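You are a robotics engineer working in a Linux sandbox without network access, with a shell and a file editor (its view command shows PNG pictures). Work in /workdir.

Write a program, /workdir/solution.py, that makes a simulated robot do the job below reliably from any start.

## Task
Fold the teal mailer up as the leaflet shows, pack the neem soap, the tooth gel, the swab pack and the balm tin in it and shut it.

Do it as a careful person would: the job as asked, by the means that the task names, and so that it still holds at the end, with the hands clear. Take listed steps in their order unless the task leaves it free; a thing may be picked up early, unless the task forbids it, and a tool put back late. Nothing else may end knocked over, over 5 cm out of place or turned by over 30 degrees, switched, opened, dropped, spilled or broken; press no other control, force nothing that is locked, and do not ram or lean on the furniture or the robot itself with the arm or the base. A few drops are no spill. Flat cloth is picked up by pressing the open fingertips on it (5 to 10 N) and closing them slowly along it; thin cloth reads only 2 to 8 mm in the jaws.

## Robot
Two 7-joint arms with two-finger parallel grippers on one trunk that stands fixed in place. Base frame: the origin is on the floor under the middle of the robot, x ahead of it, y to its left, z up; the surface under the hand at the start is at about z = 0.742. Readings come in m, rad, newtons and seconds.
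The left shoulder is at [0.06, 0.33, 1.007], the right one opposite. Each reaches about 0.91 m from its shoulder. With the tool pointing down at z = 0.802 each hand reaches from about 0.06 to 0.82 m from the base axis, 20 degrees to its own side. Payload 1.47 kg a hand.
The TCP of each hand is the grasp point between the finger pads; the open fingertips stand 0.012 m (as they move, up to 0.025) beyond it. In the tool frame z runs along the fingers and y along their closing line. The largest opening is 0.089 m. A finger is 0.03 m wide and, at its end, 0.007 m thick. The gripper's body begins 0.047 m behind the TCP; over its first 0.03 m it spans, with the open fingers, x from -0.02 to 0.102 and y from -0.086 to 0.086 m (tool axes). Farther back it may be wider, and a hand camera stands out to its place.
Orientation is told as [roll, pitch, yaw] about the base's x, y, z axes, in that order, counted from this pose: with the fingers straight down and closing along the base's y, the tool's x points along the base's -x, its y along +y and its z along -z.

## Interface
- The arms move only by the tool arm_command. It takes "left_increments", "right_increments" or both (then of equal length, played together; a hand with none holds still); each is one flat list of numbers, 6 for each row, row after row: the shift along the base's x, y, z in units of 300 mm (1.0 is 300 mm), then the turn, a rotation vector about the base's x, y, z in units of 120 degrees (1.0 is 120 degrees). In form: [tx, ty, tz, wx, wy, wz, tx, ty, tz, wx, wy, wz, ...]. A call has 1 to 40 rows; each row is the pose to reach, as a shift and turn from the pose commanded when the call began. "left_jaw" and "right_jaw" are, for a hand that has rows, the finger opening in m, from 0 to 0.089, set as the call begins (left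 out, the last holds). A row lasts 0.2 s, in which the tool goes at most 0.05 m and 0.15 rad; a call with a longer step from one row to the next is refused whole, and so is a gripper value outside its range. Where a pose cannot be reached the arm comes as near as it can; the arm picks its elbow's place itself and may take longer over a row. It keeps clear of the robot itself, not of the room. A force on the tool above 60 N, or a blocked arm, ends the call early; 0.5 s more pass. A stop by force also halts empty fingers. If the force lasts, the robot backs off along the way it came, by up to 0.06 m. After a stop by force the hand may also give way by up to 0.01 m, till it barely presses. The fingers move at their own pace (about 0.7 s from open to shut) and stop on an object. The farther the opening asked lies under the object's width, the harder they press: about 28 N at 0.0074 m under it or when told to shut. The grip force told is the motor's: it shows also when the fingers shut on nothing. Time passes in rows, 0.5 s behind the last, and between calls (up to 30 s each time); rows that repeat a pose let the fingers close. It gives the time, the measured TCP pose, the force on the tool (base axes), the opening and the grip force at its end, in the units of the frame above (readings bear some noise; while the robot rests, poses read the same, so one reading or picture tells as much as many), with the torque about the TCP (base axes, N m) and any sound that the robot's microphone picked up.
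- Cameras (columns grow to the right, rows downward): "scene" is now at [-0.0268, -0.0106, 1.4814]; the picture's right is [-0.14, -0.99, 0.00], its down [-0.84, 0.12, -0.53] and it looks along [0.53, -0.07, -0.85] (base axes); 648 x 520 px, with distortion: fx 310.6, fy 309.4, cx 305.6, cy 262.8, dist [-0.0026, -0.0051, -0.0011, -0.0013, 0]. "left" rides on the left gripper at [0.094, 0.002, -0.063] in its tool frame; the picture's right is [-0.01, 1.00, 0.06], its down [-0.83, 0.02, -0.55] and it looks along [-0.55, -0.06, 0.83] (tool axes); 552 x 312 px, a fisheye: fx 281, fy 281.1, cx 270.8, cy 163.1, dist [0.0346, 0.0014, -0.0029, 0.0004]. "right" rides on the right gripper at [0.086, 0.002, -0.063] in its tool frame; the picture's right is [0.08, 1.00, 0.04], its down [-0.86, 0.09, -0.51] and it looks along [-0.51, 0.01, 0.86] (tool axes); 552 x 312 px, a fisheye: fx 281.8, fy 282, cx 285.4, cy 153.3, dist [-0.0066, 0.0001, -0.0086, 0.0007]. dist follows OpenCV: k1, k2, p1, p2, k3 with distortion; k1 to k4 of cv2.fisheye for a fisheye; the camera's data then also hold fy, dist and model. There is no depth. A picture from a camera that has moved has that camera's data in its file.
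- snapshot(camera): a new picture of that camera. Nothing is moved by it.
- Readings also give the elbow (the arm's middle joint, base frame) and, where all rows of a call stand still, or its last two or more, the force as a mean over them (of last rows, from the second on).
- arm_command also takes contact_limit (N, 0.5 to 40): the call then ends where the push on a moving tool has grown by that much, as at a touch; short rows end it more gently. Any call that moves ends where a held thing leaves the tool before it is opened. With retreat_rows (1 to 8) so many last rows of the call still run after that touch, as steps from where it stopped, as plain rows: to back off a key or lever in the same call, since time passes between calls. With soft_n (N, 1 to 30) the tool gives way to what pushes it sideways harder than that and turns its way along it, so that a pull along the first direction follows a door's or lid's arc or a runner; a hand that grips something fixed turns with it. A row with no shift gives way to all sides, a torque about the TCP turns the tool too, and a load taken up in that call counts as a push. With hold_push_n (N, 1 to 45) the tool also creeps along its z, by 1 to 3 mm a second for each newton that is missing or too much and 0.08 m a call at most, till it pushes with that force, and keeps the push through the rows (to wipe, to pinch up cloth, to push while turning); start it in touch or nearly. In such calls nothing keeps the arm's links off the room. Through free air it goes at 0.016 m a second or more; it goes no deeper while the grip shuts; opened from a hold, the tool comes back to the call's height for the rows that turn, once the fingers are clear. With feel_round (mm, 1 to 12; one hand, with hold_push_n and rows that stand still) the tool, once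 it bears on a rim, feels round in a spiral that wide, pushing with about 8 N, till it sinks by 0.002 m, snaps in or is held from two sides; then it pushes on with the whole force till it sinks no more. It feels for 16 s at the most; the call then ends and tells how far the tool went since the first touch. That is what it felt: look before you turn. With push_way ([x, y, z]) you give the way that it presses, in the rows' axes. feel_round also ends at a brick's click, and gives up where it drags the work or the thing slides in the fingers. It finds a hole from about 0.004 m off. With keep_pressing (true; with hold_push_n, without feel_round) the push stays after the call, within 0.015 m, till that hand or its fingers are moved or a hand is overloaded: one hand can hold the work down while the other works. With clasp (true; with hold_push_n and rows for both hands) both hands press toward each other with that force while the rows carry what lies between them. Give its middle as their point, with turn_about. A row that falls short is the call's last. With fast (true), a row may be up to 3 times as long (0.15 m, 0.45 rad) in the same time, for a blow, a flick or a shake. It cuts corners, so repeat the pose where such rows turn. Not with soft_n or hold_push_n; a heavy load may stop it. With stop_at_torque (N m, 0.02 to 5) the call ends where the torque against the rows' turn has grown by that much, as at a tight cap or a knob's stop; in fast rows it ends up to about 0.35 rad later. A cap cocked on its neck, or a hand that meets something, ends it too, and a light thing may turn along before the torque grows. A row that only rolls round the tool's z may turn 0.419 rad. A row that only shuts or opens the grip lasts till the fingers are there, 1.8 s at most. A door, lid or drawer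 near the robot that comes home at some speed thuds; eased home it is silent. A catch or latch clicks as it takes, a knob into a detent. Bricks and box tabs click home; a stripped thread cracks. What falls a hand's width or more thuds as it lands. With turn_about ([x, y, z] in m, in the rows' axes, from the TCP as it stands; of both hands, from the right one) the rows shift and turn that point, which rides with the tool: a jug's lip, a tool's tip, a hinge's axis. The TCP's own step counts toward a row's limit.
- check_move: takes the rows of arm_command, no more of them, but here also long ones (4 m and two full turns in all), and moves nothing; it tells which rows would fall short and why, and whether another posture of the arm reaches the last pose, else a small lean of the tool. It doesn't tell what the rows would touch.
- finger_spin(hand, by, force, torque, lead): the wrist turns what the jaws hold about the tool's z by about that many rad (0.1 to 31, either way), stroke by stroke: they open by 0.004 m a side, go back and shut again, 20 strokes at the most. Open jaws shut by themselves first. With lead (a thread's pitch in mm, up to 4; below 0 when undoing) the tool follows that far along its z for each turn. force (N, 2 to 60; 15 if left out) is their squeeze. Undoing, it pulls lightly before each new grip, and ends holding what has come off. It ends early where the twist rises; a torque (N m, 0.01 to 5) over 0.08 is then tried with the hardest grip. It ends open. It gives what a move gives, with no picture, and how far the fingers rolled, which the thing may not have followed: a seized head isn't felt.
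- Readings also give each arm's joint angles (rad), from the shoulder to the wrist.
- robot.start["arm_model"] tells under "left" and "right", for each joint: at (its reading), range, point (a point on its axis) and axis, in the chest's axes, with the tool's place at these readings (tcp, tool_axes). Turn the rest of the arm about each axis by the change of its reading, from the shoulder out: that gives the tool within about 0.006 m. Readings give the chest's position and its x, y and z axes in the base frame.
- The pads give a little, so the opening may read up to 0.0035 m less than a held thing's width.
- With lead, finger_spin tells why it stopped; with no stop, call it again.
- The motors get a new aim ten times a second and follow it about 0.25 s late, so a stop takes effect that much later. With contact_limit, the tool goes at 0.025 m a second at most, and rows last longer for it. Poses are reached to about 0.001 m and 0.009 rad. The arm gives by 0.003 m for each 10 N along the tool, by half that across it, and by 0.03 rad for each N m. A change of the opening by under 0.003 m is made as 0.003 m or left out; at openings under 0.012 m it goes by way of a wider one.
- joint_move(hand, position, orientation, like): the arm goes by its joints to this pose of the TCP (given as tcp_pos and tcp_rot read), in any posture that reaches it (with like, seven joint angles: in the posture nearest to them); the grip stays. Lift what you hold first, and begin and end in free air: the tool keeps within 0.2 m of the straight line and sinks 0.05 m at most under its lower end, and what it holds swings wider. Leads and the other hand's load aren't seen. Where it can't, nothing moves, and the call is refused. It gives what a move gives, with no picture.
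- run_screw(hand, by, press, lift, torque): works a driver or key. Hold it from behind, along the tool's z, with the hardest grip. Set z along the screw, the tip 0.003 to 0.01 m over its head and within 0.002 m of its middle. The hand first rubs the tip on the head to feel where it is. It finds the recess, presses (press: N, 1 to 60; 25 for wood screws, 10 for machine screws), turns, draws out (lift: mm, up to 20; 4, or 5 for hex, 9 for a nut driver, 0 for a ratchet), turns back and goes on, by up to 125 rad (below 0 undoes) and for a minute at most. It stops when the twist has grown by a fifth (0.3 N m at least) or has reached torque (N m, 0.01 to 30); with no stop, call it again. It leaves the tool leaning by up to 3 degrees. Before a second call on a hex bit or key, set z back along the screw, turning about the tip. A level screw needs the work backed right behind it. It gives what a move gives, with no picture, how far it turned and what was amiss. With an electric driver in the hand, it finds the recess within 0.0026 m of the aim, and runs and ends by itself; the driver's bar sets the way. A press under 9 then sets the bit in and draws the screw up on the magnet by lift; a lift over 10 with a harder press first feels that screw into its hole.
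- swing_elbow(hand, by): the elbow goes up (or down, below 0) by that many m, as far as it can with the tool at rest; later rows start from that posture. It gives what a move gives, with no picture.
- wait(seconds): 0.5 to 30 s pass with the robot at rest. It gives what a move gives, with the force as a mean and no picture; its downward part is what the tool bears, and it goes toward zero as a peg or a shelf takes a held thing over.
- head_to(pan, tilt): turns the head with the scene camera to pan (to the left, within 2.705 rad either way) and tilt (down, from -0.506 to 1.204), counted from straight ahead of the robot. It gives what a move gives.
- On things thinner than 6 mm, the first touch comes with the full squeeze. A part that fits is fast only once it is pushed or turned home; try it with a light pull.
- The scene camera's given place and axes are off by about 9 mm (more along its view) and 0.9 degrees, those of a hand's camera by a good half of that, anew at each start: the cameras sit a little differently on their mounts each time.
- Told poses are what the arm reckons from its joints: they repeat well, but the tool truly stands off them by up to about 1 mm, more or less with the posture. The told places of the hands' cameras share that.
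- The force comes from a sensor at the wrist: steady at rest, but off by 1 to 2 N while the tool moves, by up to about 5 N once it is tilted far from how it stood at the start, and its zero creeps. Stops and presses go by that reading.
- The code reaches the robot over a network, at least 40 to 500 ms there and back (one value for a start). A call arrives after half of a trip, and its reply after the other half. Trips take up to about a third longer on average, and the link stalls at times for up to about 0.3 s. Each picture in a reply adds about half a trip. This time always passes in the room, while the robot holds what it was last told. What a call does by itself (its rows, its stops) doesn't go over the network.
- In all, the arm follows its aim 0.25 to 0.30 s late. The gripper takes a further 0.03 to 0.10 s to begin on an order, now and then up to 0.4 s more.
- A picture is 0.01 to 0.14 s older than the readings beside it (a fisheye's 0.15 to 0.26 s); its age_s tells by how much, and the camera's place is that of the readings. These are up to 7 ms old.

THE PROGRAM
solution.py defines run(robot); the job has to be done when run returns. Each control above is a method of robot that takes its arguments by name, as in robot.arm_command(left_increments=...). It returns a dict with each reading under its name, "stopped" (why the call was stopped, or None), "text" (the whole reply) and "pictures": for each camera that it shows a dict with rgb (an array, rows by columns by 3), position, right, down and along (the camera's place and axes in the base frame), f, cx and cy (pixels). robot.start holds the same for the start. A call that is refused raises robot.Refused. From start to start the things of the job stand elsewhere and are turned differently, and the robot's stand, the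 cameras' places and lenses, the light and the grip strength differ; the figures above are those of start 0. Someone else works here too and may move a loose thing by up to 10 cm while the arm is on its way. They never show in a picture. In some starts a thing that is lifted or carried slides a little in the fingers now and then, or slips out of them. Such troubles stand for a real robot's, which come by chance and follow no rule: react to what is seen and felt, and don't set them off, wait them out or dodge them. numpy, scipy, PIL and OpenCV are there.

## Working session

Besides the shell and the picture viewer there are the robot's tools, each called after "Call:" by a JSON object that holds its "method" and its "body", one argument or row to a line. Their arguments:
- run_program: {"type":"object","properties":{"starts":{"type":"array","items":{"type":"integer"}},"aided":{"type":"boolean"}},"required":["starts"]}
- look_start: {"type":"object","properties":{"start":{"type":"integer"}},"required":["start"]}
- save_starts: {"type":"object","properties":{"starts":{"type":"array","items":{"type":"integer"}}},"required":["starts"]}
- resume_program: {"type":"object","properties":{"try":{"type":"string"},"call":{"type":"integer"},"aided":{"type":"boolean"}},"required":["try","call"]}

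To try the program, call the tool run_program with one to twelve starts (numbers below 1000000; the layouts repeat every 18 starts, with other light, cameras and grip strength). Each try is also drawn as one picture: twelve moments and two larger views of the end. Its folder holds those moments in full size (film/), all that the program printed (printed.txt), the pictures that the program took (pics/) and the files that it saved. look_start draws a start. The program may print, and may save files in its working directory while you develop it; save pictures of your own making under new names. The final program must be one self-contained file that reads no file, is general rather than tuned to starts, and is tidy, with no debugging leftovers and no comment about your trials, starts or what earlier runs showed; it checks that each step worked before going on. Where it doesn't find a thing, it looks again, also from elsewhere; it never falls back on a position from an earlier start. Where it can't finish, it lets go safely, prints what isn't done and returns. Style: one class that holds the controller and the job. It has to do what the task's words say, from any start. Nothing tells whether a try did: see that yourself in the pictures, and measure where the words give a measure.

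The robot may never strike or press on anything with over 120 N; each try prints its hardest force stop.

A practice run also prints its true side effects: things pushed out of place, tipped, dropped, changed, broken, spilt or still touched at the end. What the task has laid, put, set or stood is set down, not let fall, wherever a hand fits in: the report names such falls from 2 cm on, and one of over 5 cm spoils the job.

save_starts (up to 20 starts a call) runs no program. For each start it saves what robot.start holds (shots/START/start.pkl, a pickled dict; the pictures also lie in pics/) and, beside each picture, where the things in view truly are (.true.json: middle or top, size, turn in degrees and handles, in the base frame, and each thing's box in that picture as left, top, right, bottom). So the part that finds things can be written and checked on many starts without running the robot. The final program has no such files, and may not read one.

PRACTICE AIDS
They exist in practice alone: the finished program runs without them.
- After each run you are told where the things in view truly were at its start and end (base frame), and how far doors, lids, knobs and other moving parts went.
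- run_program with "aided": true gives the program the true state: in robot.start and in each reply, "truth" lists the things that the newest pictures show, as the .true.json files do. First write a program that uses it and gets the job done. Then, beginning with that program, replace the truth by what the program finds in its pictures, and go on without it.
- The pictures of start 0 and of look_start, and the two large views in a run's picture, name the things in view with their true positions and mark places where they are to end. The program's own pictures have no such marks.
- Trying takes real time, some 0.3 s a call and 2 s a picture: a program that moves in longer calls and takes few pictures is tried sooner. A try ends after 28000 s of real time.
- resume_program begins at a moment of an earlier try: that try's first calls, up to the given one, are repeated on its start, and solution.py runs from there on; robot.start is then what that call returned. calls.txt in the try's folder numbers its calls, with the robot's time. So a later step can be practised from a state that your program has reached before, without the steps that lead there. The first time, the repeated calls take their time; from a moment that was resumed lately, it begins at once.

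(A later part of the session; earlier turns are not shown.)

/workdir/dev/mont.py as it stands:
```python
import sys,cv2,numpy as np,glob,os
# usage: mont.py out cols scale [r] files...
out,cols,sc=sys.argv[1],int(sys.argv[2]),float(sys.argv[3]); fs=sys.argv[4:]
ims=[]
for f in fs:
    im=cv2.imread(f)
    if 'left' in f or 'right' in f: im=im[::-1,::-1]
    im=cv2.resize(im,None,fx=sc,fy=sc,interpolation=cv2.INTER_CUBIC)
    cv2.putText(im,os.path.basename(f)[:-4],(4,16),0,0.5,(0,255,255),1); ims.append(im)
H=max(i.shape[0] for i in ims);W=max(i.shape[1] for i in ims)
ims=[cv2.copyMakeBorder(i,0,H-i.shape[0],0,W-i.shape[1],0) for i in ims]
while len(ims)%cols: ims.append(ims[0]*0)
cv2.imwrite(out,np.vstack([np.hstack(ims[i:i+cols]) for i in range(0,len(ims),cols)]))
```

```bash
cd /workdir/dev; cat lib.py; cat kin.py
```

```text
import numpy as np, cv2, pickle, time
from scipy.spatial.transform import Rotation as Rot, Slerp
np.set_printoptions(precision=4, suppress=True, linewidth=200)
R0 = np.diag([-1.0, 1.0, -1.0])
def rx(a): return Rot.from_euler('x', a, degrees=True).as_matrix()
def ry(a): return Rot.from_euler('y', a, degrees=True).as_matrix()
def rz(a): return Rot.from_euler('z', a, degrees=True).as_matrix()
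def rpy2R(r): return Rot.from_euler('xyz', r).as_matrix() @ R0
def R2rpy(R): return Rot.from_matrix(R @ R0.T).as_euler('xyz')
def project(c, P):
    P = np.asarray(P, float)
    d = P - c['position']
    x, y, z = d @ np.asarray(c['right']), d @ np.asarray(c['down']), d @ np.asarray(c['along'])
    k = c['dist']
    if c['model'] == 'fisheye':
        r = np.hypot(x, y) + 1e-12
        t = np.arctan2(r, z); t2 = t * t
        s = t * (1 + t2 * (k[0] + t2 * (k[1] + t2 * (k[2] + t2 * k[3])))) / r
        u, v = x * s, y * s
    else:
        z = np.maximum(z, 1e-3)
        a, b = x / z, y / z; r2 = a * a + b * b
        g = 1 + r2 * (k[0] + r2 * (k[1] + r2 * k[4]))
        u = a * g + 2 * k[2] * a * b + k[3] * (r2 + 2 * a * a)
        v = b * g + k[2] * (r2 + 2 * b * b) + 2 * k[3] * a * b
    return np.stack([c['cx'] + c['f'] * u, c['cy'] + c['fy'] * v], -1)
def rays(c, px):
    px = np.asarray(px, float).reshape(-1, 1, 2)
    K = np.array([[c['f'], 0, c['cx']], [0, c['fy'], c['cy']], [0, 0, 1.]])
    if c['model'] == 'fisheye':
        n = cv2.fisheye.undistortPoints(px, K, np.asarray(c['dist'], float))
    else:
        n = cv2.undistortPoints(px, K, np.asarray(c['dist'], float))
    n = n.reshape(-1, 2)
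    d = n[:, :1] * np.asarray(c['right']) + n[:, 1:] * np.asarray(c['down']) + np.asarray(c['along'])
    return d / np.linalg.norm(d, axis=1, keepdims=True)
def on_plane(c, px, z):
    d = rays(c, px); p = np.asarray(c['position'])
    return p + d * ((z - p[2]) / d[:, 2:])

class Bot:
    def __init__(s, robot):
        s.r = robot; s.last = robot.start; s.n = 0; s.hist = []
        s.sync()
    def sync(s, hands=('left', 'right')):
        if not hasattr(s, 'cmd'): s.cmd = {}
        for h in hands: s.cmd[h] = s.pose(h)
    def pose(s, h):
        return np.array(s.last[h + '_tcp_pos'], float), rpy2R(s.last[h + '_tcp_rot'])
    def snap(s, cam, name=None):
        r = s.r.snapshot(camera=cam); s.n += 1
        p = r['pictures'][cam]
        if name: pickle.dump(dict(pic=p, truth=r.get('truth'), last={k: v for k, v in s.last.items() if k != 'pictures'}), open(name + '.pkl', 'wb'))
        s.truth = r.get('truth')
        return p
    def go(s, left=None, right=None, lj=None, rj=None, step=0.04, astep=0.13, hold=0, **kw):
        """left/right: list of (pos,R) waypoints"""
        W = {h: ([w] if isinstance(w, tuple) else list(w)) for h, w in (('left', left), ('right', right)) if w is not None}
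        for h, j in (('left', lj), ('right', rj)):
            if j is not None and h not in W: W[h] = [s.cmd[h]]
        m = max(len(w) for w in W.values())
        for h in W: W[h] = [s.cmd[h]] + W[h] + [W[h][-1]] * (m - len(W[h]))
        rows = {h: [] for h in W}
        for i in range(m):
            n = 1
            for h in W:
                (p0, A), (p1, B) = W[h][i], W[h][i + 1]
                n = max(n, int(np.ceil(np.linalg.norm(np.array(p1) - p0) / step - 1e-6)), int(np.ceil(Rot.from_matrix(B @ A.T).magnitude() / astep - 1e-6)))
            for h in W:
                (p0, A), (p1, B) = W[h][i], W[h][i + 1]
                rv = Rot.from_matrix(B @ A.T).as_rotvec()
                for k in range(1, n + 1):
                    rows[h].append((np.array(p0) + (np.array(p1) - p0) * k / n, Rot.from_rotvec(rv * k / n).as_matrix() @ A))
        for h in rows: rows[h] += [rows[h][-1]] * hold
        N = len(next(iter(rows.values())))
        a = -40
        while a + 40 < N:
            a += 40
            args = dict(kw)
            for h in rows:
                p0, A = s.cmd[h]
                args[h + '_increments'] = [float(v) for p, B in rows[h][a:a + 40] for v in np.r_[(p - p0) / 0.3, Rot.from_matrix(B @ A.T).as_rotvec() / np.radians(120)]]
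            if lj is not None: args['left_jaw'] = lj
            if rj is not None: args['right_jaw'] = rj
            q0 = {h: s.last[h + '_joint angles'] for h in rows}
            s.last = s.r.arm_command(**args); s.n += 1
            for h in rows: s.hist.append((s.n, h, q0[h], rows[h][a:a + 40], s.last[h + '_joint angles']))
            pickle.dump(s.hist, open('hist.pkl', 'wb'))
            for h in rows:
                q = s.last[h + '_joint angles']
                if q[3] > 2.8 or q[3] < 0.6 or max(abs(q[i]) for i in (0, 2, 4, 6)) > 2.9 or q[5] < -1.4: print('   NEAR', h, np.round(q, 2))
            if s.last['stopped'] and 'left the tool' in s.last['stopped']:
                print('STOPPED', s.last['stopped'][:70]); s.sync(rows)
                k = a + int(s.last['stopped'].split()[3]) - 1
                return s.go(**{h: rows[h][min(k, N - 1):] for h in rows}, lj=lj, rj=rj, **kw)
            if s.last['stopped']:
                print('STOPPED', s.last['stopped']); s.sync(rows); break
            for h in rows: s.cmd[h] = rows[h][a:a + 40][-1]
            if 'hold_push_n' in kw or 'soft_n' in kw: s.sync(rows)
            ex = [l for l in s.last['text'].splitlines() if not l.startswith(('clock', 'left_', 'right_', 'chest', 'head', 'left joints', 'right joints', 'stops so far'))]
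            if ex: print('   TEXT', ex)
            for h in rows:
                e = np.linalg.norm(s.pose(h)[0] - s.cmd[h][0]); an = Rot.from_matrix(s.pose(h)[1] @ s.cmd[h][1].T).magnitude()
                if h + ' hand out of reach' in s.last['text']:
                    print('   SHORT', h, round(e * 1000, 1), round(an, 3), s.last[h + '_joint angles']); s.sync([h])
        return s.last
    def rep(s, tag=''):
        L = s.last
        print(f"[{tag}] t={L['clock']}", *[f"| {h[0].upper()} err={np.round((s.pose(h)[0]-s.cmd[h][0])*1000,1).tolist()} {np.degrees(Rot.from_matrix(s.pose(h)[1]@s.cmd[h][1].T).magnitude()):.1f}d F={L[h+'_wrist_force']} w={L[h+'_gripper_width']*1000:.1f} g={L[h+'_grip_force']}" for h in ('left', 'right')])

def tipz(w): return -29.9 + np.sqrt(55.0 ** 2 - (w / 2 - 9.0) ** 2)
SH = {'front wall': 'FW', 'back wall': 'BW', 'lid': 'LID', 'tuck flap': 'TUCK', 'front ear': 'fe', 'back ear': 'be', 'outer wall': 'ow', 'wall top': 'wt', 'inner wall': 'iw', 'lid wing': 'wg'}
class Exp(Bot):
    def frame(s, c, yaw, z):
        s.c = np.array([c[0], c[1], z]); s.Rm = rz(yaw); s.yaw = yaw
    def frame_truth(s, z):
        m = [t for t in s.last['truth'] if t['name'] == 'teal mailer'][0]
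        s.frame(m['centre'], m['yaw'], z)
    def P(s, u, v, z, yaw=0, lu=0, lv=0, w=0, ref=(0, 0, 0)):
        """tip point (mm, mailer frame); lu/lv lean the hand's top toward +u/+v"""
        R = s.Rm @ Rot.from_rotvec(np.radians([-lv, lu, 0])).as_matrix() @ rz(90 + yaw) @ R0
        return s.c + s.Rm @ np.array([u, v, z]) / 1000 - R @ (np.array(ref) + [0, 0, tipz(w)]) / 1000, R
    def tip(s, h):
        p, R = s.pose(h)
        return s.Rm.T @ (p - s.c) * 1000 + s.Rm.T @ R @ [0, 0, tipz(s.last[h + '_gripper_width'] * 1000)]
    def st(s, tag=''):
        L = s.last; o = f'[{s.n} {tag}]'
        for h in ('left', 'right'):
            F = s.Rm.T @ np.array(L.get(h + '_mean force', L[h + '_wrist_force']))
            o += f' {h[0].upper()}{np.round(s.tip(h),1).tolist()} F{np.round(F,1).tolist()} w{L[h+"_gripper_width"]*1000:.1f}'
        print(o.replace(', ', ','), s.ang(L.get('truth')))
    def ang(s, T):
        o = []; m = ''
        for t in T or []:
            n = t['name']
            if n == 'teal mailer':
                m = f"M{np.round(s.Rm.T@(np.array(t['centre'])-s.c)*1000).astype(int).tolist()} y{t['yaw']-s.yaw:.0f} t{t['tilt']} "
            if 'now' in t:
                n = n[12:]; k = ''
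                if n.startswith(('left', 'right')): k = n[0].upper(); n = n.split(' ', 1)[1]
                if abs(t['now']) > 0.5: o.append(f"{k}{SH[n]}={t['now']:.0f}")
        return m + ' '.join(sorted(o))
    def look(s, cam, name=None):
        p = s.snap(cam, name); print('   look', cam, s.ang(s.truth)); return p
import builtins
_log = open('log.txt', 'w')
def print(*a):
    builtins.print(*a, file=_log, flush=True)
def turned(pose, point, axis, deg):
    T = Rot.from_rotvec(np.radians(deg) * np.asarray(axis, float)).as_matrix()
    return point + T @ (pose[0] - point), T @ pose[1]
class Ex2(Exp):
    def W(s, u, v, z): return s.c + s.Rm @ np.array([u, v, z]) / 1000
    def about(s, pose, uvz, axis, deg): return turned(pose, s.W(*uvz), s.Rm @ np.array(axis, float), deg)
    def shift(s, pose, u=0, v=0, z=0): return pose[0] + s.Rm @ np.array([u, v, z]) / 1000, pose[1]
    def up(s, h, z): return s.shift(s.cmd[h], z=z)
    def place(s, h, pose):
        if not hasattr(s, 'K'): s.K = {k: Kin(ARM[k]) for k in ('left', 'right')}
        sg = 1 if h == 'left' else -1
        w = pose[0] - 0.25 * pose[1][:, 2] - [0.06, 0.33 * sg, 0]; az = -sg * np.arctan2(w[1], w[0])
        best = None
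        for j7 in (-2, 0, 2):
            q, e, a = s.K[h].ik(pose, [az, 0, 0, 2.1, 0, 1.0, j7], bias=lambda q: -np.eye(7)[2] * q[2], gain=0.8)
            if best is None or e + a < best[0] - 0.5: best = e + a, q
        s.last = s.r.joint_move(hand=h, position=pose[0].tolist(), orientation=R2rpy(pose[1]).tolist(), like=best[1].tolist()); s.n += 1
        s.cmd[h] = pose
        if s.last['stopped'] or np.abs(best[1] - s.last[h + '_joint angles']).max() > 0.3: print('   place', h, np.round(best[1], 2), np.round(s.last[h + '_joint angles'], 2), s.last['stopped'])
class Kin:
    def __init__(s, m, chest=(0, 0, 1.007)):
        s.q0 = np.array(m['at']); s.lim = np.array(m['range']); s.p = np.array(m['point']) + chest
        a = np.array(m['axis']); s.a = a / np.linalg.norm(a, axis=1, keepdims=True)
        s.t = np.array(m['tcp']) + chest; s.R = Rot.from_matrix(np.array(m['tool_axes']).T).as_matrix()
    def fk(s, q):
        R, t = np.eye(3), np.zeros(3); P, A = [], []
        for p, a, d in zip(s.p, s.a, q - s.q0):
            P.append(R @ p + t); A.append(R @ a)
            T = cv2.Rodrigues(a * d)[0]
            t = R @ (p - T @ p) + t; R = R @ T
        e = R @ s.t + t; P, A = np.array(P), np.array(A)
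        return e, R @ s.R, np.vstack([np.cross(A, e - P).T, A.T]), P
    def ik(s, pose, q, bias=None, gain=0.0, n=30):
        q = np.array(q, float)
        for i in range(n):
            e, R, J, P = s.fk(q)
            err = np.r_[pose[0] - e, Rot.from_matrix(pose[1] @ R.T).as_rotvec()]
            if bias is None and np.linalg.norm(err) < 1e-5: break
            Ji = J.T @ np.linalg.inv(J @ J.T + 1e-4 * np.eye(6))
            dq = Ji @ err
            if bias is not None and i < n - 4: dq += (np.eye(7) - Ji @ J) @ (gain * bias(q))
            dq *= min(1, 0.3 / (np.abs(dq).max() + 1e-9))
            q = np.clip(q + dq, s.lim[:, 0], s.lim[:, 1])
        return q, np.linalg.norm(err[:3]) * 1000, np.degrees(np.linalg.norm(err[3:]))
```

```bash
cd /workdir/dev; cat e5.py; cat e6.py; cat r.py
```

```text
ZT = 0.7423
def cage(b):
    P = b.P
    b.frame([0.463, 0.0128], -99.6, ZT)
    def L(z, g=0): return P(-155 - g, 72 + g, z, yaw=180)
    def R(z, g=0): return P(155 + g, -72 - g, z, yaw=180)
    b.place('left', L(120)); b.place('right', R(120))
    b.go(left=L(25, 4), right=R(25, 4), lj=0, rj=0)
    b.go(left=[L(-1, 4), L(-1)], right=[R(-1, 4), R(-1)], step=0.004, hold=2); b.st('caged')
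    b.frame([0.42, 0.04], -90, ZT)
    b.go(left=L(-1), right=R(-1), step=0.008, hold=2); b.st('moved')
    b.go(left=L(20, 4), right=R(20, 4))
    b.go(left=P(-178, 100, 15, yaw=180), right=P(178, 100, 15, yaw=180))
    b.go(left=P(-178, 100, -1, yaw=180), right=P(178, 100, -1, yaw=180), step=0.004)
    b.frame([0.396, 0.04], -90, ZT)
    b.go(left=P(-178, 64, -1, yaw=180), right=P(178, 64, -1, yaw=180), step=0.008, hold=2); b.st('pushed')
    b.go(left=P(-178, 70, 40, yaw=180), right=P(178, 70, 40, yaw=180))
def front(b):
    P = b.P; U = 25
    def W(a):
        r = np.radians(a); lean = np.interp(a, [20, 60], [20, 0]); d = np.interp(a, [0, 50], [28, 10])
        if a <= 80: return P(U, -52.4 - 48.5 * np.cos(r), 1.5 + 48.5 * np.sin(r), yaw=180, lu=8, lv=-lean, ref=(15, 0, -d))
        return P(U, -52.4 - 40 * np.cos(r) - 1.5 * np.sin(r), 1.5 + 40 * np.sin(r) - 1.5 * np.cos(r), yaw=180, lu=8, ref=(15, 7, 0))
    def H(z): return P(0, 25 + min(z - 3, 0) * 0.4, z, yaw=180, lu=-30, lv=12, ref=(15, -7, 0))
    b.go(left=H(20), right=b.shift(W(0), v=-10, z=50))
    b.go(left=H(-14), right=b.shift(W(0), v=-6), step=0.005, hold=2); b.st('hold')
    for a0, a in ((0, 150),):
        b.go(right=[W(x) for x in range(a0, a + 1, 5)], hold=2, step=0.01); b.st(f'bend{a}')
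    b.go(right=W(151), hold=22); b.st('dwell')
    b.go(right=[W(x) for x in range(125, 64, -10)], hold=2); b.st('free')
    b.go(right=b.shift(b.cmd['right'], u=100, z=60), left=H(70)); b.look('scene')
def back(b):
    P = b.P
    def G(z): return P(28, -52.4 - (z - 1.5) * 0.176, z, yaw=90, lv=-10)
    b.place('right', P(200, 180, 130, yaw=-90, lu=50))
    b.go(left=G(70), lj=0.04)
    b.go(left=G(22), step=0.02)
    b.go(lj=0, hold=4); b.st('grip')
    def T(a, z=0, roll=0): return b.shift(b.about(b.about(G(22), (0, -52.4, 0), (1, 0, 0), a), (-150, 0, 0), (0, -1, 0), roll), z=z)
    a = T(0, 4)
    b.frame([0.43, 0.0], -90, ZT)
    def Rod(a, u=62, off=0):
        r = np.radians(a); e = np.radians(a + min(a * 0.8, 10))
        n = np.array([-np.sin(e), np.cos(e)])
        q = np.array([52.4 + 49 * np.cos(r) + 122 * np.cos(e), 1.5 + 49 * np.sin(r) + 122 * np.sin(e)])
        q -= n * (1.5 + off + max(7 * abs(n[0]) + 15 * abs(n[1]), 13 * abs(n[0]) + 8 * abs(n[1])) + max(0, n[1]) * 8)
        return P(u, q[0], q[1], yaw=-90, lu=70)
    b.go(left=[a, T(0, 4), T(0, 0, 20)], right=[b.cmd['right'], P(150, 200, 80, yaw=-90, lu=60), P(130, 228, 32, yaw=-90, lu=70)], step=0.03, hold=2); b.st('tipped')
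    b.go(right=P(62, 226, 32, yaw=-90, lu=70), step=0.02, hold=2); b.st('under')
    b.go(left=T(8), hold=2); b.st('rest')
    b.go(lj=0.04, hold=4); b.st('released')
    def H(z): return P(30, -15 + min(z - 3, 0) * 0.4, z, yaw=0, lu=-25, lv=-10, ref=(15, 7, 0))
    b.go(left=b.up('left', 55))
    b.go(left=[H(75), H(25)], lj=0); b.st('above')
    b.go(left=H(-8), step=0.004, hold=2); b.st('hold')
    for a0, a in ((20, 75),):
        b.go(right=[Rod(x) for x in range(a0, a + 1, 5)], hold=2); b.st(f'bend{a}')
    b.go(right=[Rod(x) for x in range(65, 20, -10)], hold=2); b.st('free')
    def S(z): return P(-186, min(z - 3, 0) * 0.4, z, yaw=90, lu=-35, w=60, ref=(-15, 0, 0))
    b.go(left=[H(30), P(-150, 0, 80, lu=-25)])
    b.go(left=[S(70), S(20)], lj=0.06)
    b.go(left=S(-6), step=0.004, hold=2); b.st('hold2')
    def F(a, d, lu=10, off=0):
        r = np.radians(a)
        return P(0, 52.4 + d * np.cos(r) + (1.5 + off) * np.sin(r), 1.5 + d * np.sin(r) - (1.5 + off) * np.cos(r), yaw=-90, lu=lu, ref=(-15, -7, 0))
    b.go(right=[Rod(x) for x in range(35, 131, 5)], hold=2); b.st('bend130')
    b.go(right=[F(134, 140, 60), F(134, 110, 30), F(134, 70), F(134, 40)], step=0.02, hold=2); b.st('slid')
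    b.go(right=F(151, 40), step=0.005, hold=22); b.st('dwell')
    b.go(right=[F(134, 40), F(130, 110, 30), F(130, 150, 60)] + [Rod(x) for x in range(120, 60, -10)], hold=2); b.st('free')
    b.go(right=b.shift(b.cmd['right'], u=100), left=S(70)); b.look('scene')
HN = {1: 'right', -1: 'left'}
def mv(b, s, path, jaw=None, **kw):
    if jaw is not None: kw['rj' if s > 0 else 'lj'] = jaw / 1000
    if path is not None: kw[HN[s]] = path
    return b.go(**kw)
def Grip(b, s, z=24, th=86):
    return b.P(30 * s, -52.4 - (z - 1.5) / np.tan(np.radians(th)), z, yaw=-90 * s, lu=35 * s, lv=(th - 90) * 0.9)
def GripP(b, s, z=24, th=86):
    return b.about(b.P(30 * s, -52.4, z, yaw=-90 * s, lu=35 * s), (0, -52.4, 1.5), (1, 0, 0), 90 - th)
def take(b, s):
    b.place(HN[s], b.shift(GripP(b, s, 110, 86), u=40 * s))
    mv(b, s, GripP(b, s, 70, 86), 36)
    mv(b, s, GripP(b, s, 26, 86), step=0.02)
    mv(b, s, None, 0, hold=3)
    mv(b, s, GripP(b, s, 24, 86), hold=2); b.st('grip')
def leave(b, s):
    mv(b, s, GripP(b, s, 26, 86), 30, hold=2)
    mv(b, s, [GripP(b, s, 80, 86), b.shift(GripP(b, s, 110, 86), u=130 * s)])
def ears(b, s):
    def E(k, e, z=22, off=0):
        r = np.radians(e); d = np.interp(e, [90, 135], [32, 40]); h = 5.4 * abs(np.sin(r)) + 15 * abs(np.cos(r)) + 1.5 + off
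        return b.P(s * (94.8 + d * np.cos(r) + h * np.sin(r)), k * (54 - d * np.sin(r) + h * np.cos(r)), z, yaw=-12 * s, lu=40 * s)
    b.place(HN[s], b.shift(E(1, 0, 70, 8), u=50 * s))
    mv(b, s, [b.shift(E(1, 0, 22, 10), u=40 * s), E(1, 0, 22, 10)], 0); b.st('behind')
    mv(b, s, [E(1, e) for e in range(0, 151, 10)], hold=18); b.st('back ear')
    mv(b, s, [E(1, e) for e in range(120, 59, -20)] + [b.shift(E(-1, 0, 22, 0), u=45 * s, v=30), b.shift(E(-1, 0, 22, 10), u=40 * s), E(-1, 0, 22, 10)], hold=2); b.st('free')
    mv(b, s, [E(-1, e) for e in range(0, 151, 10)], hold=18); b.st('front ear')
    mv(b, s, [E(-1, e) for e in range(120, 59, -20)] + [b.shift(E(-1, 60, 90), u=60 * s)], hold=2); b.st('free')
def side(b, s):
    P = b.P
    def W(a, off=0):
        r = np.radians(a); lean = np.interp(a, [30, 80], [35, 0])
        return P(s * (98.2 + off + 103.5 * np.cos(r)), 0, 1.5 + 103.5 * np.sin(r), yaw=-90 * s, lu=lean * s, ref=(15, 0, -np.interp(a, [15, 40], [8, 15])))
    b.place(HN[s], b.shift(W(20, 20), z=50))
    g = GripP(b, -s, 26, 86)
    mv(b, -s, b.about(g, (-100 * s, 0, 0), (0, -s, 0), 9))
    mv(b, s, [W(16, 20), W(16, -3)], step=0.02, hold=2); b.st('under')
    mv(b, -s, GripP(b, -s, 22, 88), step=0.004, hold=2); b.st('down')
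    for a in (35, 55, 75, 95, 105):
        mv(b, s, [W(x) for x in range(a - (15 if a < 100 else 5), a + 1, 5)], hold=2); b.st(f'up{a}')
    mv(b, s, [W(a) for a in range(90, 39, -10)] + [W(40, 30)], hold=2); b.st('free')
def roll(b, s):
    P = b.P; w = 36
    def Q(u, z, w=w): return P(s * (u + 7 + w / 2), 0, z, w=w)
    def A(a):
        r = np.radians(a); d = np.interp(a, [0, 55], [40, 13])
        return Q(96.5 - d * np.sin(r) + 1.5 * np.cos(r), 50.5 + d * np.cos(r) + 1.5 * np.sin(r))
    mv(b, s, Q(195, 62), w)
    mv(b, s, [Q(160, 62), Q(130, 85), A(0)], step=0.015, hold=2); b.st('A0')
    for a in (30, 60, 90):
        mv(b, s, [A(a - 20), A(a - 10), A(a)], hold=2); b.st(f'A{a}')
    for z in (50, 48, 45):
        mv(b, s, Q(83, z), step=0.002, hold=4); b.st(f'p{z}')
    mv(b, s, [Q(75, 50), Q(65, 48)], step=0.004, hold=2); b.st('in')
    for z in (35, 20):
        mv(b, s, Q(65, z), step=0.005, hold=2); b.st(f'z{z}')
    for ww in (24, 16, 10, 4):
        mv(b, s, P(s * min(100.5 - ww / 2, 94.75), 0, 20, w=ww), ww, hold=4); b.st(f'w{ww}')
    mv(b, s, None, 30, hold=4); b.st('open')
    mv(b, s, b.up(HN[s], 60), hold=2); b.st('up'); b.look(HN[s])
def run(robot):
    b = Ex2(robot); P = b.P; s = -1
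    b.frame([0.431, -0.004], -90, ZT); b.n = 77
    mv(b, 1, b.shift(b.about(b.cmd['right'], (0, -52.4, 1.5), (1, 0, 0), -2.5), z=-2.5))
    roll(b, -1)
```

```bash
cd /workdir; tail -25 runs/023_start0/log.txt | cut -c1-230; echo; tail -22 runs/024_start0/log.txt | cut -c1-230; ls runs/023_start0 runs/023_start0/pics | head -60
```

```text
[70 under] L[-202.6,-0.3,14.9] F[-0.1,0.1,-0.2] w0.0 R[35.0,-53.4,37.1] F[0.2,-0.9,0.7] w2.9 M[6, 0, 17] y0 t8 BW=78 FW=86 Lfe=83 Low=1 Rbe=80 Rfe=87 Row=6 Rwt=1
[71 down] L[-203.0,-0.3,14.9] F[-1.3,0.1,-0.1] w0.0 R[30.9,-52.2,25.1] F[4.6,-3.0,8.1] w2.9 M[5, 1, 2] y0 t0 BW=78 FW=88 Lbe=79 Lfe=83 Liw=4 Low=10 Lwt=5 Rbe=80 Rfe=87 Row=1
[72 up35] L[-189.0,-0.1,41.4] F[-1.2,0.0,-0.6] w0.0 R[30.7,-52.1,25.1] F[4.1,-2.5,7.9] w2.9 M[5, 1, 2] y0 t0 BW=78 FW=88 Lbe=79 Lfe=83 Liw=8 Low=24 Lwt=9 Rbe=80 Rfe=87 Row=1
[73 up55] L[-167.7,0.1,67.3] F[-1.1,-0.1,-0.4] w0.0 R[30.6,-52.1,25.0] F[4.0,-2.5,7.8] w2.9 M[5, 1, 2] y0 t0 FW=88 Lbe=79 Lfe=83 Liw=8 Low=44 Lwg=1 Lwt=9 Rbe=80 Rfe=87 Row=1
[74 up75] L[-139.3,0.3,86.0] F[-1.1,0.0,-0.0] w0.0 R[30.6,-52.0,25.0] F[4.1,-2.2,7.8] w2.9 M[5, 1, 2] y0 t0 FW=88 Lbe=82 Lfe=86 Liw=8 Low=65 Lwg=1 Lwt=8 Rbe=80 Rfe=87 Row=1
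[75 up95] L[-104.4,0.3,89.3] F[-0.6,0.0,0.5] w0.0 R[30.6,-52.1,25.0] F[4.2,-1.9,7.8] w2.9 M[5, 1, 2] y0 t0 FW=88 Lbe=89 Lfe=89 Liw=6 Low=88 Lwg=1 Lwt=7 Rbe=80 Rfe=87 Row=1
[76 up105] L[-86.9,-0.0,86.8] F[-2.0,0.2,0.9] w0.0 R[30.6,-52.1,25.0] F[4.3,-1.8,7.7] w2.9 M[5, 1, 2] y0 t0 FW=88 Lbe=90 Lfe=90 Liw=13 Low=91 Lwg=1 Lwt=21 Rbe=80 Rfe=87 Row=1
[77 free] L[-213.5,0.1,47.5] F[-0.3,0.0,0.0] w0.0 R[30.4,-52.4,25.0] F[3.8,-1.7,7.4] w2.9 M[4, 1, 2] y0 t0 BW=78 FW=88 Liw=1 Low=46 Lwt=7 Rbe=80 Rfe=87 Row=1 Rwg=67 Rwt=1
[79 A0] L[-122.5,-0.1,92.7] F[-0.8,-0.1,-0.1] w36.0 R[30.3,-52.4,24.9] F[3.2,-1.5,7.1] w2.9 M[4, 1, 2] y0 t0 FW=88 Lbe=88 Lfe=89 Liw=3 Low=86 Lwg=1 Lwt=10 Rbe=80 Rfe=87 Row=1
[80 A30] L[-103.3,0.4,84.6] F[-1.2,0.1,1.5] w35.6 R[30.2,-52.4,24.9] F[3.2,-1.5,7.1] w2.9 M[4, 1, 2] y0 t0 FW=88 Lbe=90 Lfe=90 Liw=11 Low=90 Lwg=1 Lwt=20 Rbe=80 Rfe=87 Row=1
[81 A60] L[-91.2,0.4,71.4] F[-0.9,1.0,3.2] w36.0 R[30.2,-52.4,24.9] F[3.1,-1.4,7.0] w2.9 M[4, 1, 2] y0 t0 FW=88 Lbe=92 Lfe=90 Liw=15 Low=90 Lwg=1 Lwt=42 Rbe=80 Rfe=87 Row=1
[82 A90] L[-88.2,0.5,54.3] F[1.0,0.5,4.2] w36.0 R[30.2,-52.4,24.8] F[3.0,-1.3,6.8] w2.9 M[4, 1, 2] y0 t0 FW=88 Lbe=90 Lfe=89 Liw=24 Low=88 Lwg=1 Lwt=70 Rbe=80 Rfe=87 Row=1
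   look left M[4, 1, 2] y0 t0 FW=88 Lbe=90 Lfe=89 Liw=24 Low=87 Lwg=1 Lwt=71 Rbe=80 Rfe=87 Row=1
[84 z45] L[-88.3,0.5,47.5] F[-0.0,0.9,4.6] w36.0 R[30.2,-52.4,24.8] F[2.6,-1.3,7.0] w2.9 M[4, 1, 2] y0 t0 FW=88 Lbe=91 Lfe=89 Liw=36 Low=87 Lwg=1 Lwt=76 Rbe=80 Rfe=87 Row=1
[85 z35] L[-87.7,0.0,36.9] F[1.5,0.9,3.6] w36.4 R[30.2,-52.4,24.8] F[2.3,-1.2,7.1] w2.9 M[4, 1, 2] y0 t0 FW=88 Lbe=89 Lfe=89 Liw=61 Low=87 Lwg=1 Lwt=73 Rbe=80 Rfe=87 Row=1
[86 z20] L[-89.1,-0.2,20.2] F[2.0,0.4,2.1] w36.4 R[30.1,-52.4,24.8] F[2.3,-1.2,7.0] w2.9 M[4, 1, 2] y0 t0 FW=88 Lbe=89 Lfe=89 Liw=85 Low=88 Lwg=1 Lwt=70 Rbe=80 Rfe=87 Row=1
   look left M[4, 1, 2] y0 t0 FW=88 Lbe=89 Lfe=89 Liw=85 Low=88 Lwg=1 Lwt=70 Rbe=80 Rfe=87 Row=1
[88 w24] L[-88.4,0.3,20.0] F[1.9,-0.7,0.7] w24.8 R[28.7,-52.4,24.7] F[0.1,-0.5,6.3] w2.9 M[3, 1, 2] y0 t0 FW=88 Lbe=89 Lfe=89 Liw=91 Low=88 Lwg=1 Lwt=70 Rbe=80 Rfe=87 Row=1
[89 w16] L[-90.9,0.0,19.8] F[3.4,0.1,-0.2] w16.4 R[28.2,-52.6,24.7] F[-0.9,-0.6,6.1] w3.2 M[2, 0, 2] y0 t0 FW=88 Lbe=89 Lfe=89 Liw=102 Low=89 Lwg=1 Lwt=69 Rbe=80 Rfe=87 Row=1
[90 w10] L[-93.2,-0.0,19.6] F[4.1,-0.4,0.2] w9.5 R[27.8,-52.6,24.6] F[-2.0,-0.3,5.8] w3.2 M[1, 0, 2] y0 t0 FW=88 Lbe=90 Lfe=90 Liw=111 Low=90 Lwg=1 Lwt=69 Rbe=80 Rfe=87 Row=1
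[91 w4] L[-93.3,-0.0,19.6] F[4.5,-0.2,0.2] w9.5 R[27.7,-52.6,24.6] F[-2.1,-0.3,5.7] w3.2 M[1, 0, 2] y0 t0 FW=88 Lbe=90 Lfe=90 Liw=111 Low=90 Lwg=1 Lwt=69 Rbe=80 Rfe=87 Row=1
   look left M[1, 0, 2] y0 t0 FW=88 Lbe=90 Lfe=90 Liw=111 Low=90 Lwg=1 Lwt=69 Rbe=80 Rfe=87 Row=1
[93 open] L[-93.0,-0.1,19.9] F[0.8,0.5,0.6] w29.5 R[27.7,-52.6,24.6] F[-2.1,-0.3,5.7] w3.2 M[1, 0, 2] y0 t0 FW=88 Lbe=89 Lfe=89 Liw=98 Low=88 Lwg=1 Lwt=64 Rbe=80 Rfe=87 Row=1
[94 up] L[-95.1,-0.3,79.6] F[-0.1,-0.2,0.4] w29.5 R[27.8,-52.7,24.7] F[-1.8,-0.4,5.7] w2.9 M[2, 0, 2] y0 t0 FW=88 Lbe=80 Lfe=84 Liw=64 Low=51 Lwg=1 Lwt=40 Rbe=80 Rfe=87 Row=1
   look left M[2, 0, 2] y0 t0 FW=88 Lbe=80 Lfe=84 Liw=64 Low=51 Lwg=1 Lwt=40 Rbe=80 Rfe=87 Row=1

[97 pushed] L[-96.1,-0.0,19.4] F[-0.6,-0.6,0.2] w13.7 R[62.3,50.1,175.1] F[0.5,-0.4,1.5] w0.0 M[-2, -13, 3] y-8 t1 BW=86 FW=86 Lbe=90 Lfe=90 Liw=113 Low=90 Lwg=1 Lwt=66 Rwg=9 TUCK=2
[98 pinch] L[-94.1,-1.2,19.6] F[-1.6,-3.0,0.8] w12.1 R[63.5,51.8,175.0] F[1.3,2.3,0.7] w0.0 M[0, -10, 3] y-6 t1 BW=86 FW=86 Lbe=90 Lfe=90 Liw=114 Low=90 Lwg=1 Lwt=66 Rwg=9 TUCK=4
[99 z19] L[-94.0,-1.3,19.6] F[-1.3,-3.3,2.1] w11.5 R[63.5,51.9,175.0] F[1.2,2.4,0.7] w0.0 M[0, -10, 3] y-6 t1 BW=86 FW=86 Lbe=90 Lfe=90 Liw=114 Low=90 Lwg=1 Lwt=66 Rwg=9 TUCK=4
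[100 z18] L[-94.0,-1.1,19.5] F[-1.8,-4.2,4.7] w11.5 R[63.6,51.9,174.9] F[1.2,2.6,0.4] w0.0 M[0, -11, 2] y-6 t0 BW=86 FW=86 Lbe=90 Lfe=90 Liw=114 Low=90 Lwg=1 Lwt=66 Rwg=9 TUCK=4
[101 z17] L[-93.8,-1.0,19.2] F[-2.3,-4.9,6.9] w11.5 R[63.5,51.8,174.8] F[1.1,2.7,0.2] w0.0 M[0, -11, 2] y-6 t0 BW=86 FW=86 Lbe=90 Lfe=90 Liw=114 Low=90 Lwg=1 Lwt=66 Rwg=9 TUCK=4
[102 z15] L[-93.7,-0.9,19.1] F[-3.1,-6.2,9.7] w12.1 R[63.4,51.7,174.8] F[1.0,2.5,0.1] w0.0 M[1, -11, 2] y-6 t0 BW=86 FW=86 Lbe=90 Lfe=90 Liw=114 Low=90 Lwt=66 Rwg=9 TUCK=4
[103 z12] L[-93.5,-0.5,18.9] F[-4.8,-9.0,16.1] w11.5 R[63.5,51.4,174.7] F[1.3,2.3,-0.0] w0.0 M[1, -10, 2] y-6 t0 BW=86 FW=86 Lbe=90 Lfe=90 Liw=113 Low=90 Lwt=67 Rwg=9 TUCK=4
[104 z9] L[-93.1,0.0,17.4] F[-4.9,-8.4,18.6] w11.5 R[63.4,51.4,174.9] F[1.0,2.4,0.2] w0.0 M[1, -10, 3] y-6 t0 BW=86 FW=86 Lbe=90 Lfe=90 Liw=113 Low=90 Lwt=67 Rwg=9 TUCK=4
   look left M[1, -10, 3] y-6 t0 BW=86 FW=86 Lbe=90 Lfe=90 Liw=113 Low=90 Lwt=67 Rwg=9 TUCK=4
   TEXT ["left hand out of reach, approached as far as the arm can: row 1 (row 1: the arm can't take that pose from this posture; short by 0.0 m and 0.052 rad)"]
   SHORT left 9.3 0.058 [0.29, 0.216, 0.276, 2.391, -0.124, 0.515, -2.525]
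[106 open] L[-93.0,-0.8,18.2] F[-0.2,-0.4,0.8] w30.1 R[62.0,49.8,175.1] F[0.2,-0.2,1.4] w0.0 M[-7, -11, 2] y-6 t0 BW=88 FW=86 Lbe=89 Lfe=89 Liw=95 Low=87 Lwt=58 Rwg=9 TUCK=2
[107 up] L[-94.6,1.0,69.7] F[-0.3,-0.0,0.4] w29.5 R[62.1,49.9,175.2] F[-0.0,-0.8,1.3] w0.0 M[9, -14, 2] y-6 t0 BW=88 LID=2 Lbe=85 Lfe=85 Liw=68 Low=52 Lwt=40 Rwg=9 TUCK=2
   look left M[9, -14, 2] y-6 t0 BW=88 LID=2 Lbe=85 Lfe=85 Liw=68 Low=52 Lwt=40 Rwg=9 TUCK=2
[109 free] L[-94.5,0.9,69.5] F[-0.1,0.3,0.1] w29.5 R[62.2,119.9,175.0] F[-0.3,-0.6,1.4] w0.0 M[9, -14, 2] y-6 t0 BW=84 LID=1 Lbe=82 Lfe=85 Liw=68 Low=52 Lwt=40 Rwg=9 TUCK=2
   look scene M[9, -14, 2] y-6 t0 BW=84 LID=1 Lbe=82 Lfe=85 Liw=68 Low=52 Lwt=40 Rwg=9 TUCK=2
runs/023_start0:
calls.txt
film
film.png
hist.pkl
log.txt
pics
printed.txt
solution.py

runs/023_start0/pics:
000_left.json
000_left.png
000_right.json
000_right.png
000_scene.json
000_scene.png
023_scene.json
023_scene.png
055_scene.json
055_scene.png
062_scene.json
062_scene.png
080_scene.json
080_scene.png
089_scene.json
089_scene.png
108_left.json
108_left.png
112_left.json
112_left.png
118_left.json
118_left.png
121_left.json
121_left.png
```

View /workdir/start0/pics/000_scene.png

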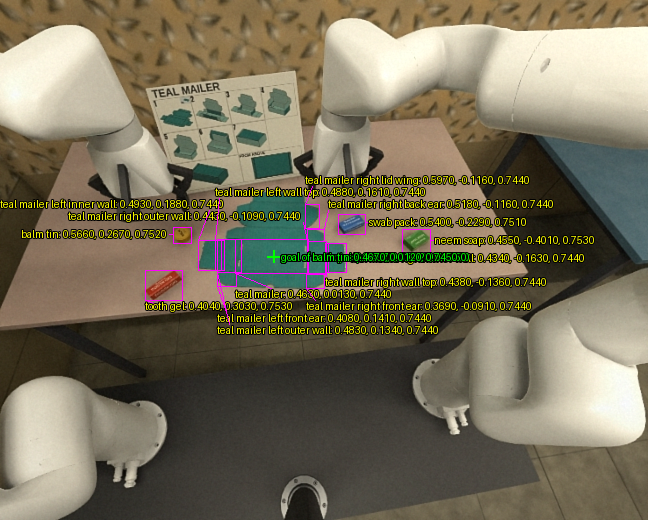

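```bash
cd /workdir; cat runs/025_start0/log.txt | cut -c1-230; grep -n "def roll" -A22 runs/023_start0/solution.py; cd dev; python3 mont.py ../tmp/m.png 2 1.5 ../runs/023_start0/pics/1{08,12,18,21}_left.png
```

```text
[80 A0] L[-122.4,-0.3,90.7] F[-0.6,0.3,0.2] w36.0 R[26.1,-52.1,24.9] F[4.8,-4.5,15.0] w3.2 M[-3, 0, 2] y0 t0 FW=91 Lbe=89 Lfe=89 Liw=3 Low=89 Lwg=1 Lwt=13 Rbe=80 Rfe=85 Row=1
[81 A30] L[-109.5,0.3,74.1] F[-1.4,1.1,2.7] w35.6 R[26.1,-52.0,24.8] F[4.8,-4.5,14.9] w3.2 M[-3, 0, 2] y0 t0 FW=91 Lbe=91 Lfe=90 Liw=12 Low=91 Lwg=1 Lwt=29 Rbe=80 Rfe=85 Row=1
[82 A60] L[-109.3,0.0,60.6] F[-0.8,0.5,5.5] w36.4 R[26.0,-52.0,24.8] F[4.7,-4.4,14.7] w3.2 M[-3, 0, 2] y0 t0 FW=91 Lbe=92 Lfe=90 Liw=9 Low=90 Lwg=1 Lwt=45 Rbe=80 Rfe=85 Row=1
[83 A90] L[-106.3,0.8,55.6] F[0.1,0.3,6.7] w37.3 R[26.0,-52.0,24.7] F[4.6,-4.3,14.6] w3.2 M[-3, 0, 2] y0 t0 FW=91 Lbe=93 Lfe=90 Liw=9 Low=90 Lwg=1 Lwt=53 Rbe=80 Rfe=85 Row=1
[84 p50] L[-105.7,0.5,53.6] F[0.4,0.6,6.5] w37.3 R[26.0,-52.0,24.7] F[4.6,-4.2,14.5] w3.2 M[-3, 0, 2] y0 t0 FW=91 Lbe=93 Lfe=90 Liw=9 Low=90 Lwg=1 Lwt=56 Rbe=80 Rfe=85 Row=1
[85 p48] L[-106.1,0.7,50.7] F[0.2,1.0,5.8] w37.6 R[25.9,-52.0,24.7] F[4.5,-4.3,14.5] w3.2 M[-3, 0, 2] y0 t0 FW=91 Lbe=88 Lfe=89 Liw=9 Low=86 Lwg=1 Lwt=65 Rbe=80 Rfe=85 Row=1
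[86 p45] L[-106.6,0.6,47.5] F[-0.0,0.9,5.1] w37.6 R[25.9,-52.0,24.7] F[4.5,-4.2,14.4] w3.2 M[-3, 0, 2] y0 t0 FW=91 Lbe=87 Lfe=89 Liw=9 Low=82 Lwg=1 Lwt=74 Rbe=80 Rfe=85 Row=1
[87 in] L[-89.7,-0.5,48.9] F[-2.2,-0.1,2.2] w37.3 R[25.9,-52.0,24.7] F[4.4,-4.1,14.4] w3.2 M[-3, 0, 2] y0 t0 FW=91 Lbe=98 Lfe=90 Liw=7 Low=91 Lwg=1 Lwt=69 Rbe=80 Rfe=85 Row=1
[88 z35] L[-88.6,1.0,38.2] F[-0.2,-0.2,6.6] w38.9 R[25.8,-52.0,24.6] F[4.2,-4.0,14.1] w3.2 M[-3, 0, 2] y0 t0 FW=91 Lbe=96 Lfe=89 Liw=14 Low=89 Lwg=1 Lwt=77 Rbe=80 Rfe=85 Row=1
[89 z20] L[-89.1,2.2,25.2] F[-2.3,0.4,9.1] w40.9 R[25.8,-52.0,24.6] F[4.1,-3.9,13.9] w3.2 M[-4, 0, 2] y0 t0 BW=79 FW=91 Lbe=98 Lfe=89 Liw=20 Low=89 Lwg=1 Lwt=77 Rbe=80 Rfe=85
[90 w24] L[-92.7,2.0,23.3] F[-9.1,0.3,8.1] w34.0 R[25.8,-52.0,24.6] F[4.3,-3.9,13.9] w3.2 M[-3, 0, 2] y0 t0 FW=91 Lbe=99 Lfe=90 Liw=11 Low=90 Lwg=1 Lwt=73 Rbe=80 Rfe=85 Row=1
[91 w16] L[-93.0,2.1,23.3] F[-3.1,1.8,5.6] w34.0 R[25.8,-52.0,24.6] F[4.2,-4.0,14.0] w3.2 M[-3, 0, 2] y0 t0 FW=91 Lbe=98 Lfe=90 Liw=11 Low=90 Lwg=1 Lwt=73 Rbe=80 Rfe=85 Row=1
[92 w10] L[-93.6,2.1,23.6] F[-0.7,1.8,5.2] w34.0 R[25.8,-52.0,24.6] F[4.1,-3.9,14.0] w3.2 M[-4, 0, 2] y0 t0 FW=91 Lbe=96 Lfe=90 Liw=11 Low=90 Lwg=1 Lwt=74 Rbe=80 Rfe=85 Row=1
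[93 w4] L[-93.6,2.1,23.5] F[-0.7,1.7,5.2] w34.0 R[25.7,-51.9,24.6] F[4.0,-3.8,13.9] w3.2 M[-4, 0, 2] y0 t0 FW=91 Lbe=96 Lfe=90 Liw=11 Low=90 Lwg=1 Lwt=74 Rbe=80 Rfe=85 Row=1
STOPPED stopped in row 5 (left hand): the held thing left the tool; the comman
[95 open] L[-94.0,1.7,22.8] F[0.2,0.9,5.9] w34.0 R[25.8,-52.1,24.5] F[0.4,-0.7,0.9] w2.9 M[-3, 0, 2] y0 t0 FW=90 Lbe=93 Lfe=89 Liw=14 Low=89 Lwg=1 Lwt=73 Rbe=80 Rfe=85 Row=1
[96 up] L[-95.0,0.1,78.3] F[-0.6,-0.0,0.8] w29.2 R[26.0,-51.6,24.8] F[0.6,-0.3,1.7] w2.9 M[-3, 0, 2] y0 t0 FW=90 Lbe=87 Lfe=89 Liw=10 Low=80 Lwg=1 Lwt=52 Rbe=80 Rfe=85 Row=1
   look left M[-3, 0, 2] y0 t0 FW=90 Lbe=88 Lfe=89 Liw=10 Low=83 Lwg=1 Lwt=52 Rbe=80 Rfe=85 Row=1
305:def roll(b, s):
306-    P = b.P; w = 36
307-    def Q(u, z, w=w): return P(s * (u + 7 + w / 2), 0, z, w=w)
308-    def A(a):
309-        r = np.radians(a); d = np.interp(a, [0, 90], [42, 31.5])
310-        return Q(96.5 - d * np.sin(r) + 1.5 * np.cos(r), 50.5 + d * np.cos(r) + 1.5 * np.sin(r))
311-    mv(b, s, Q(195, 62), w)
312-    mv(b, s, [Q(160, 62), Q(130, 85), A(0)], step=0.015, hold=2); b.st('A0')
313-    for a in (30, 60, 90):
314-        mv(b, s, [A(a - 20), A(a - 10), A(a)], hold=2); b.st(f'A{a}')
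315-    b.look(HN[s])
316-    for z in (45, 35, 20):
317-        mv(b, s, Q(65, z), step=0.005, hold=2); b.st(f'z{z}')
318-    b.look(HN[s])
319-    for ww in (24, 16, 10, 4):
320-        mv(b, s, P(s * min(100.5 - ww / 2, 94.75), 0, 20, w=ww), ww, hold=4); b.st(f'w{ww}')
321-    b.look(HN[s])
322-    mv(b, s, None, 30, hold=4); b.st('open')
323-    mv(b, s, b.up(HN[s], 60), hold=2); b.st('up'); b.look(HN[s])
324-def run(robot):
325-    b = Ex2(robot)
326-    cage(b); front(b); b.frame([0.393, 0.035], -91, ZT); back(b)
327-    take(b, -1); b.look('scene'); ears(b, 1); leave(b, -1); take(b, 1); b.look('scene'); ears(b, -1); b.look('scene'); side(b, -1); roll(b, -1)
```

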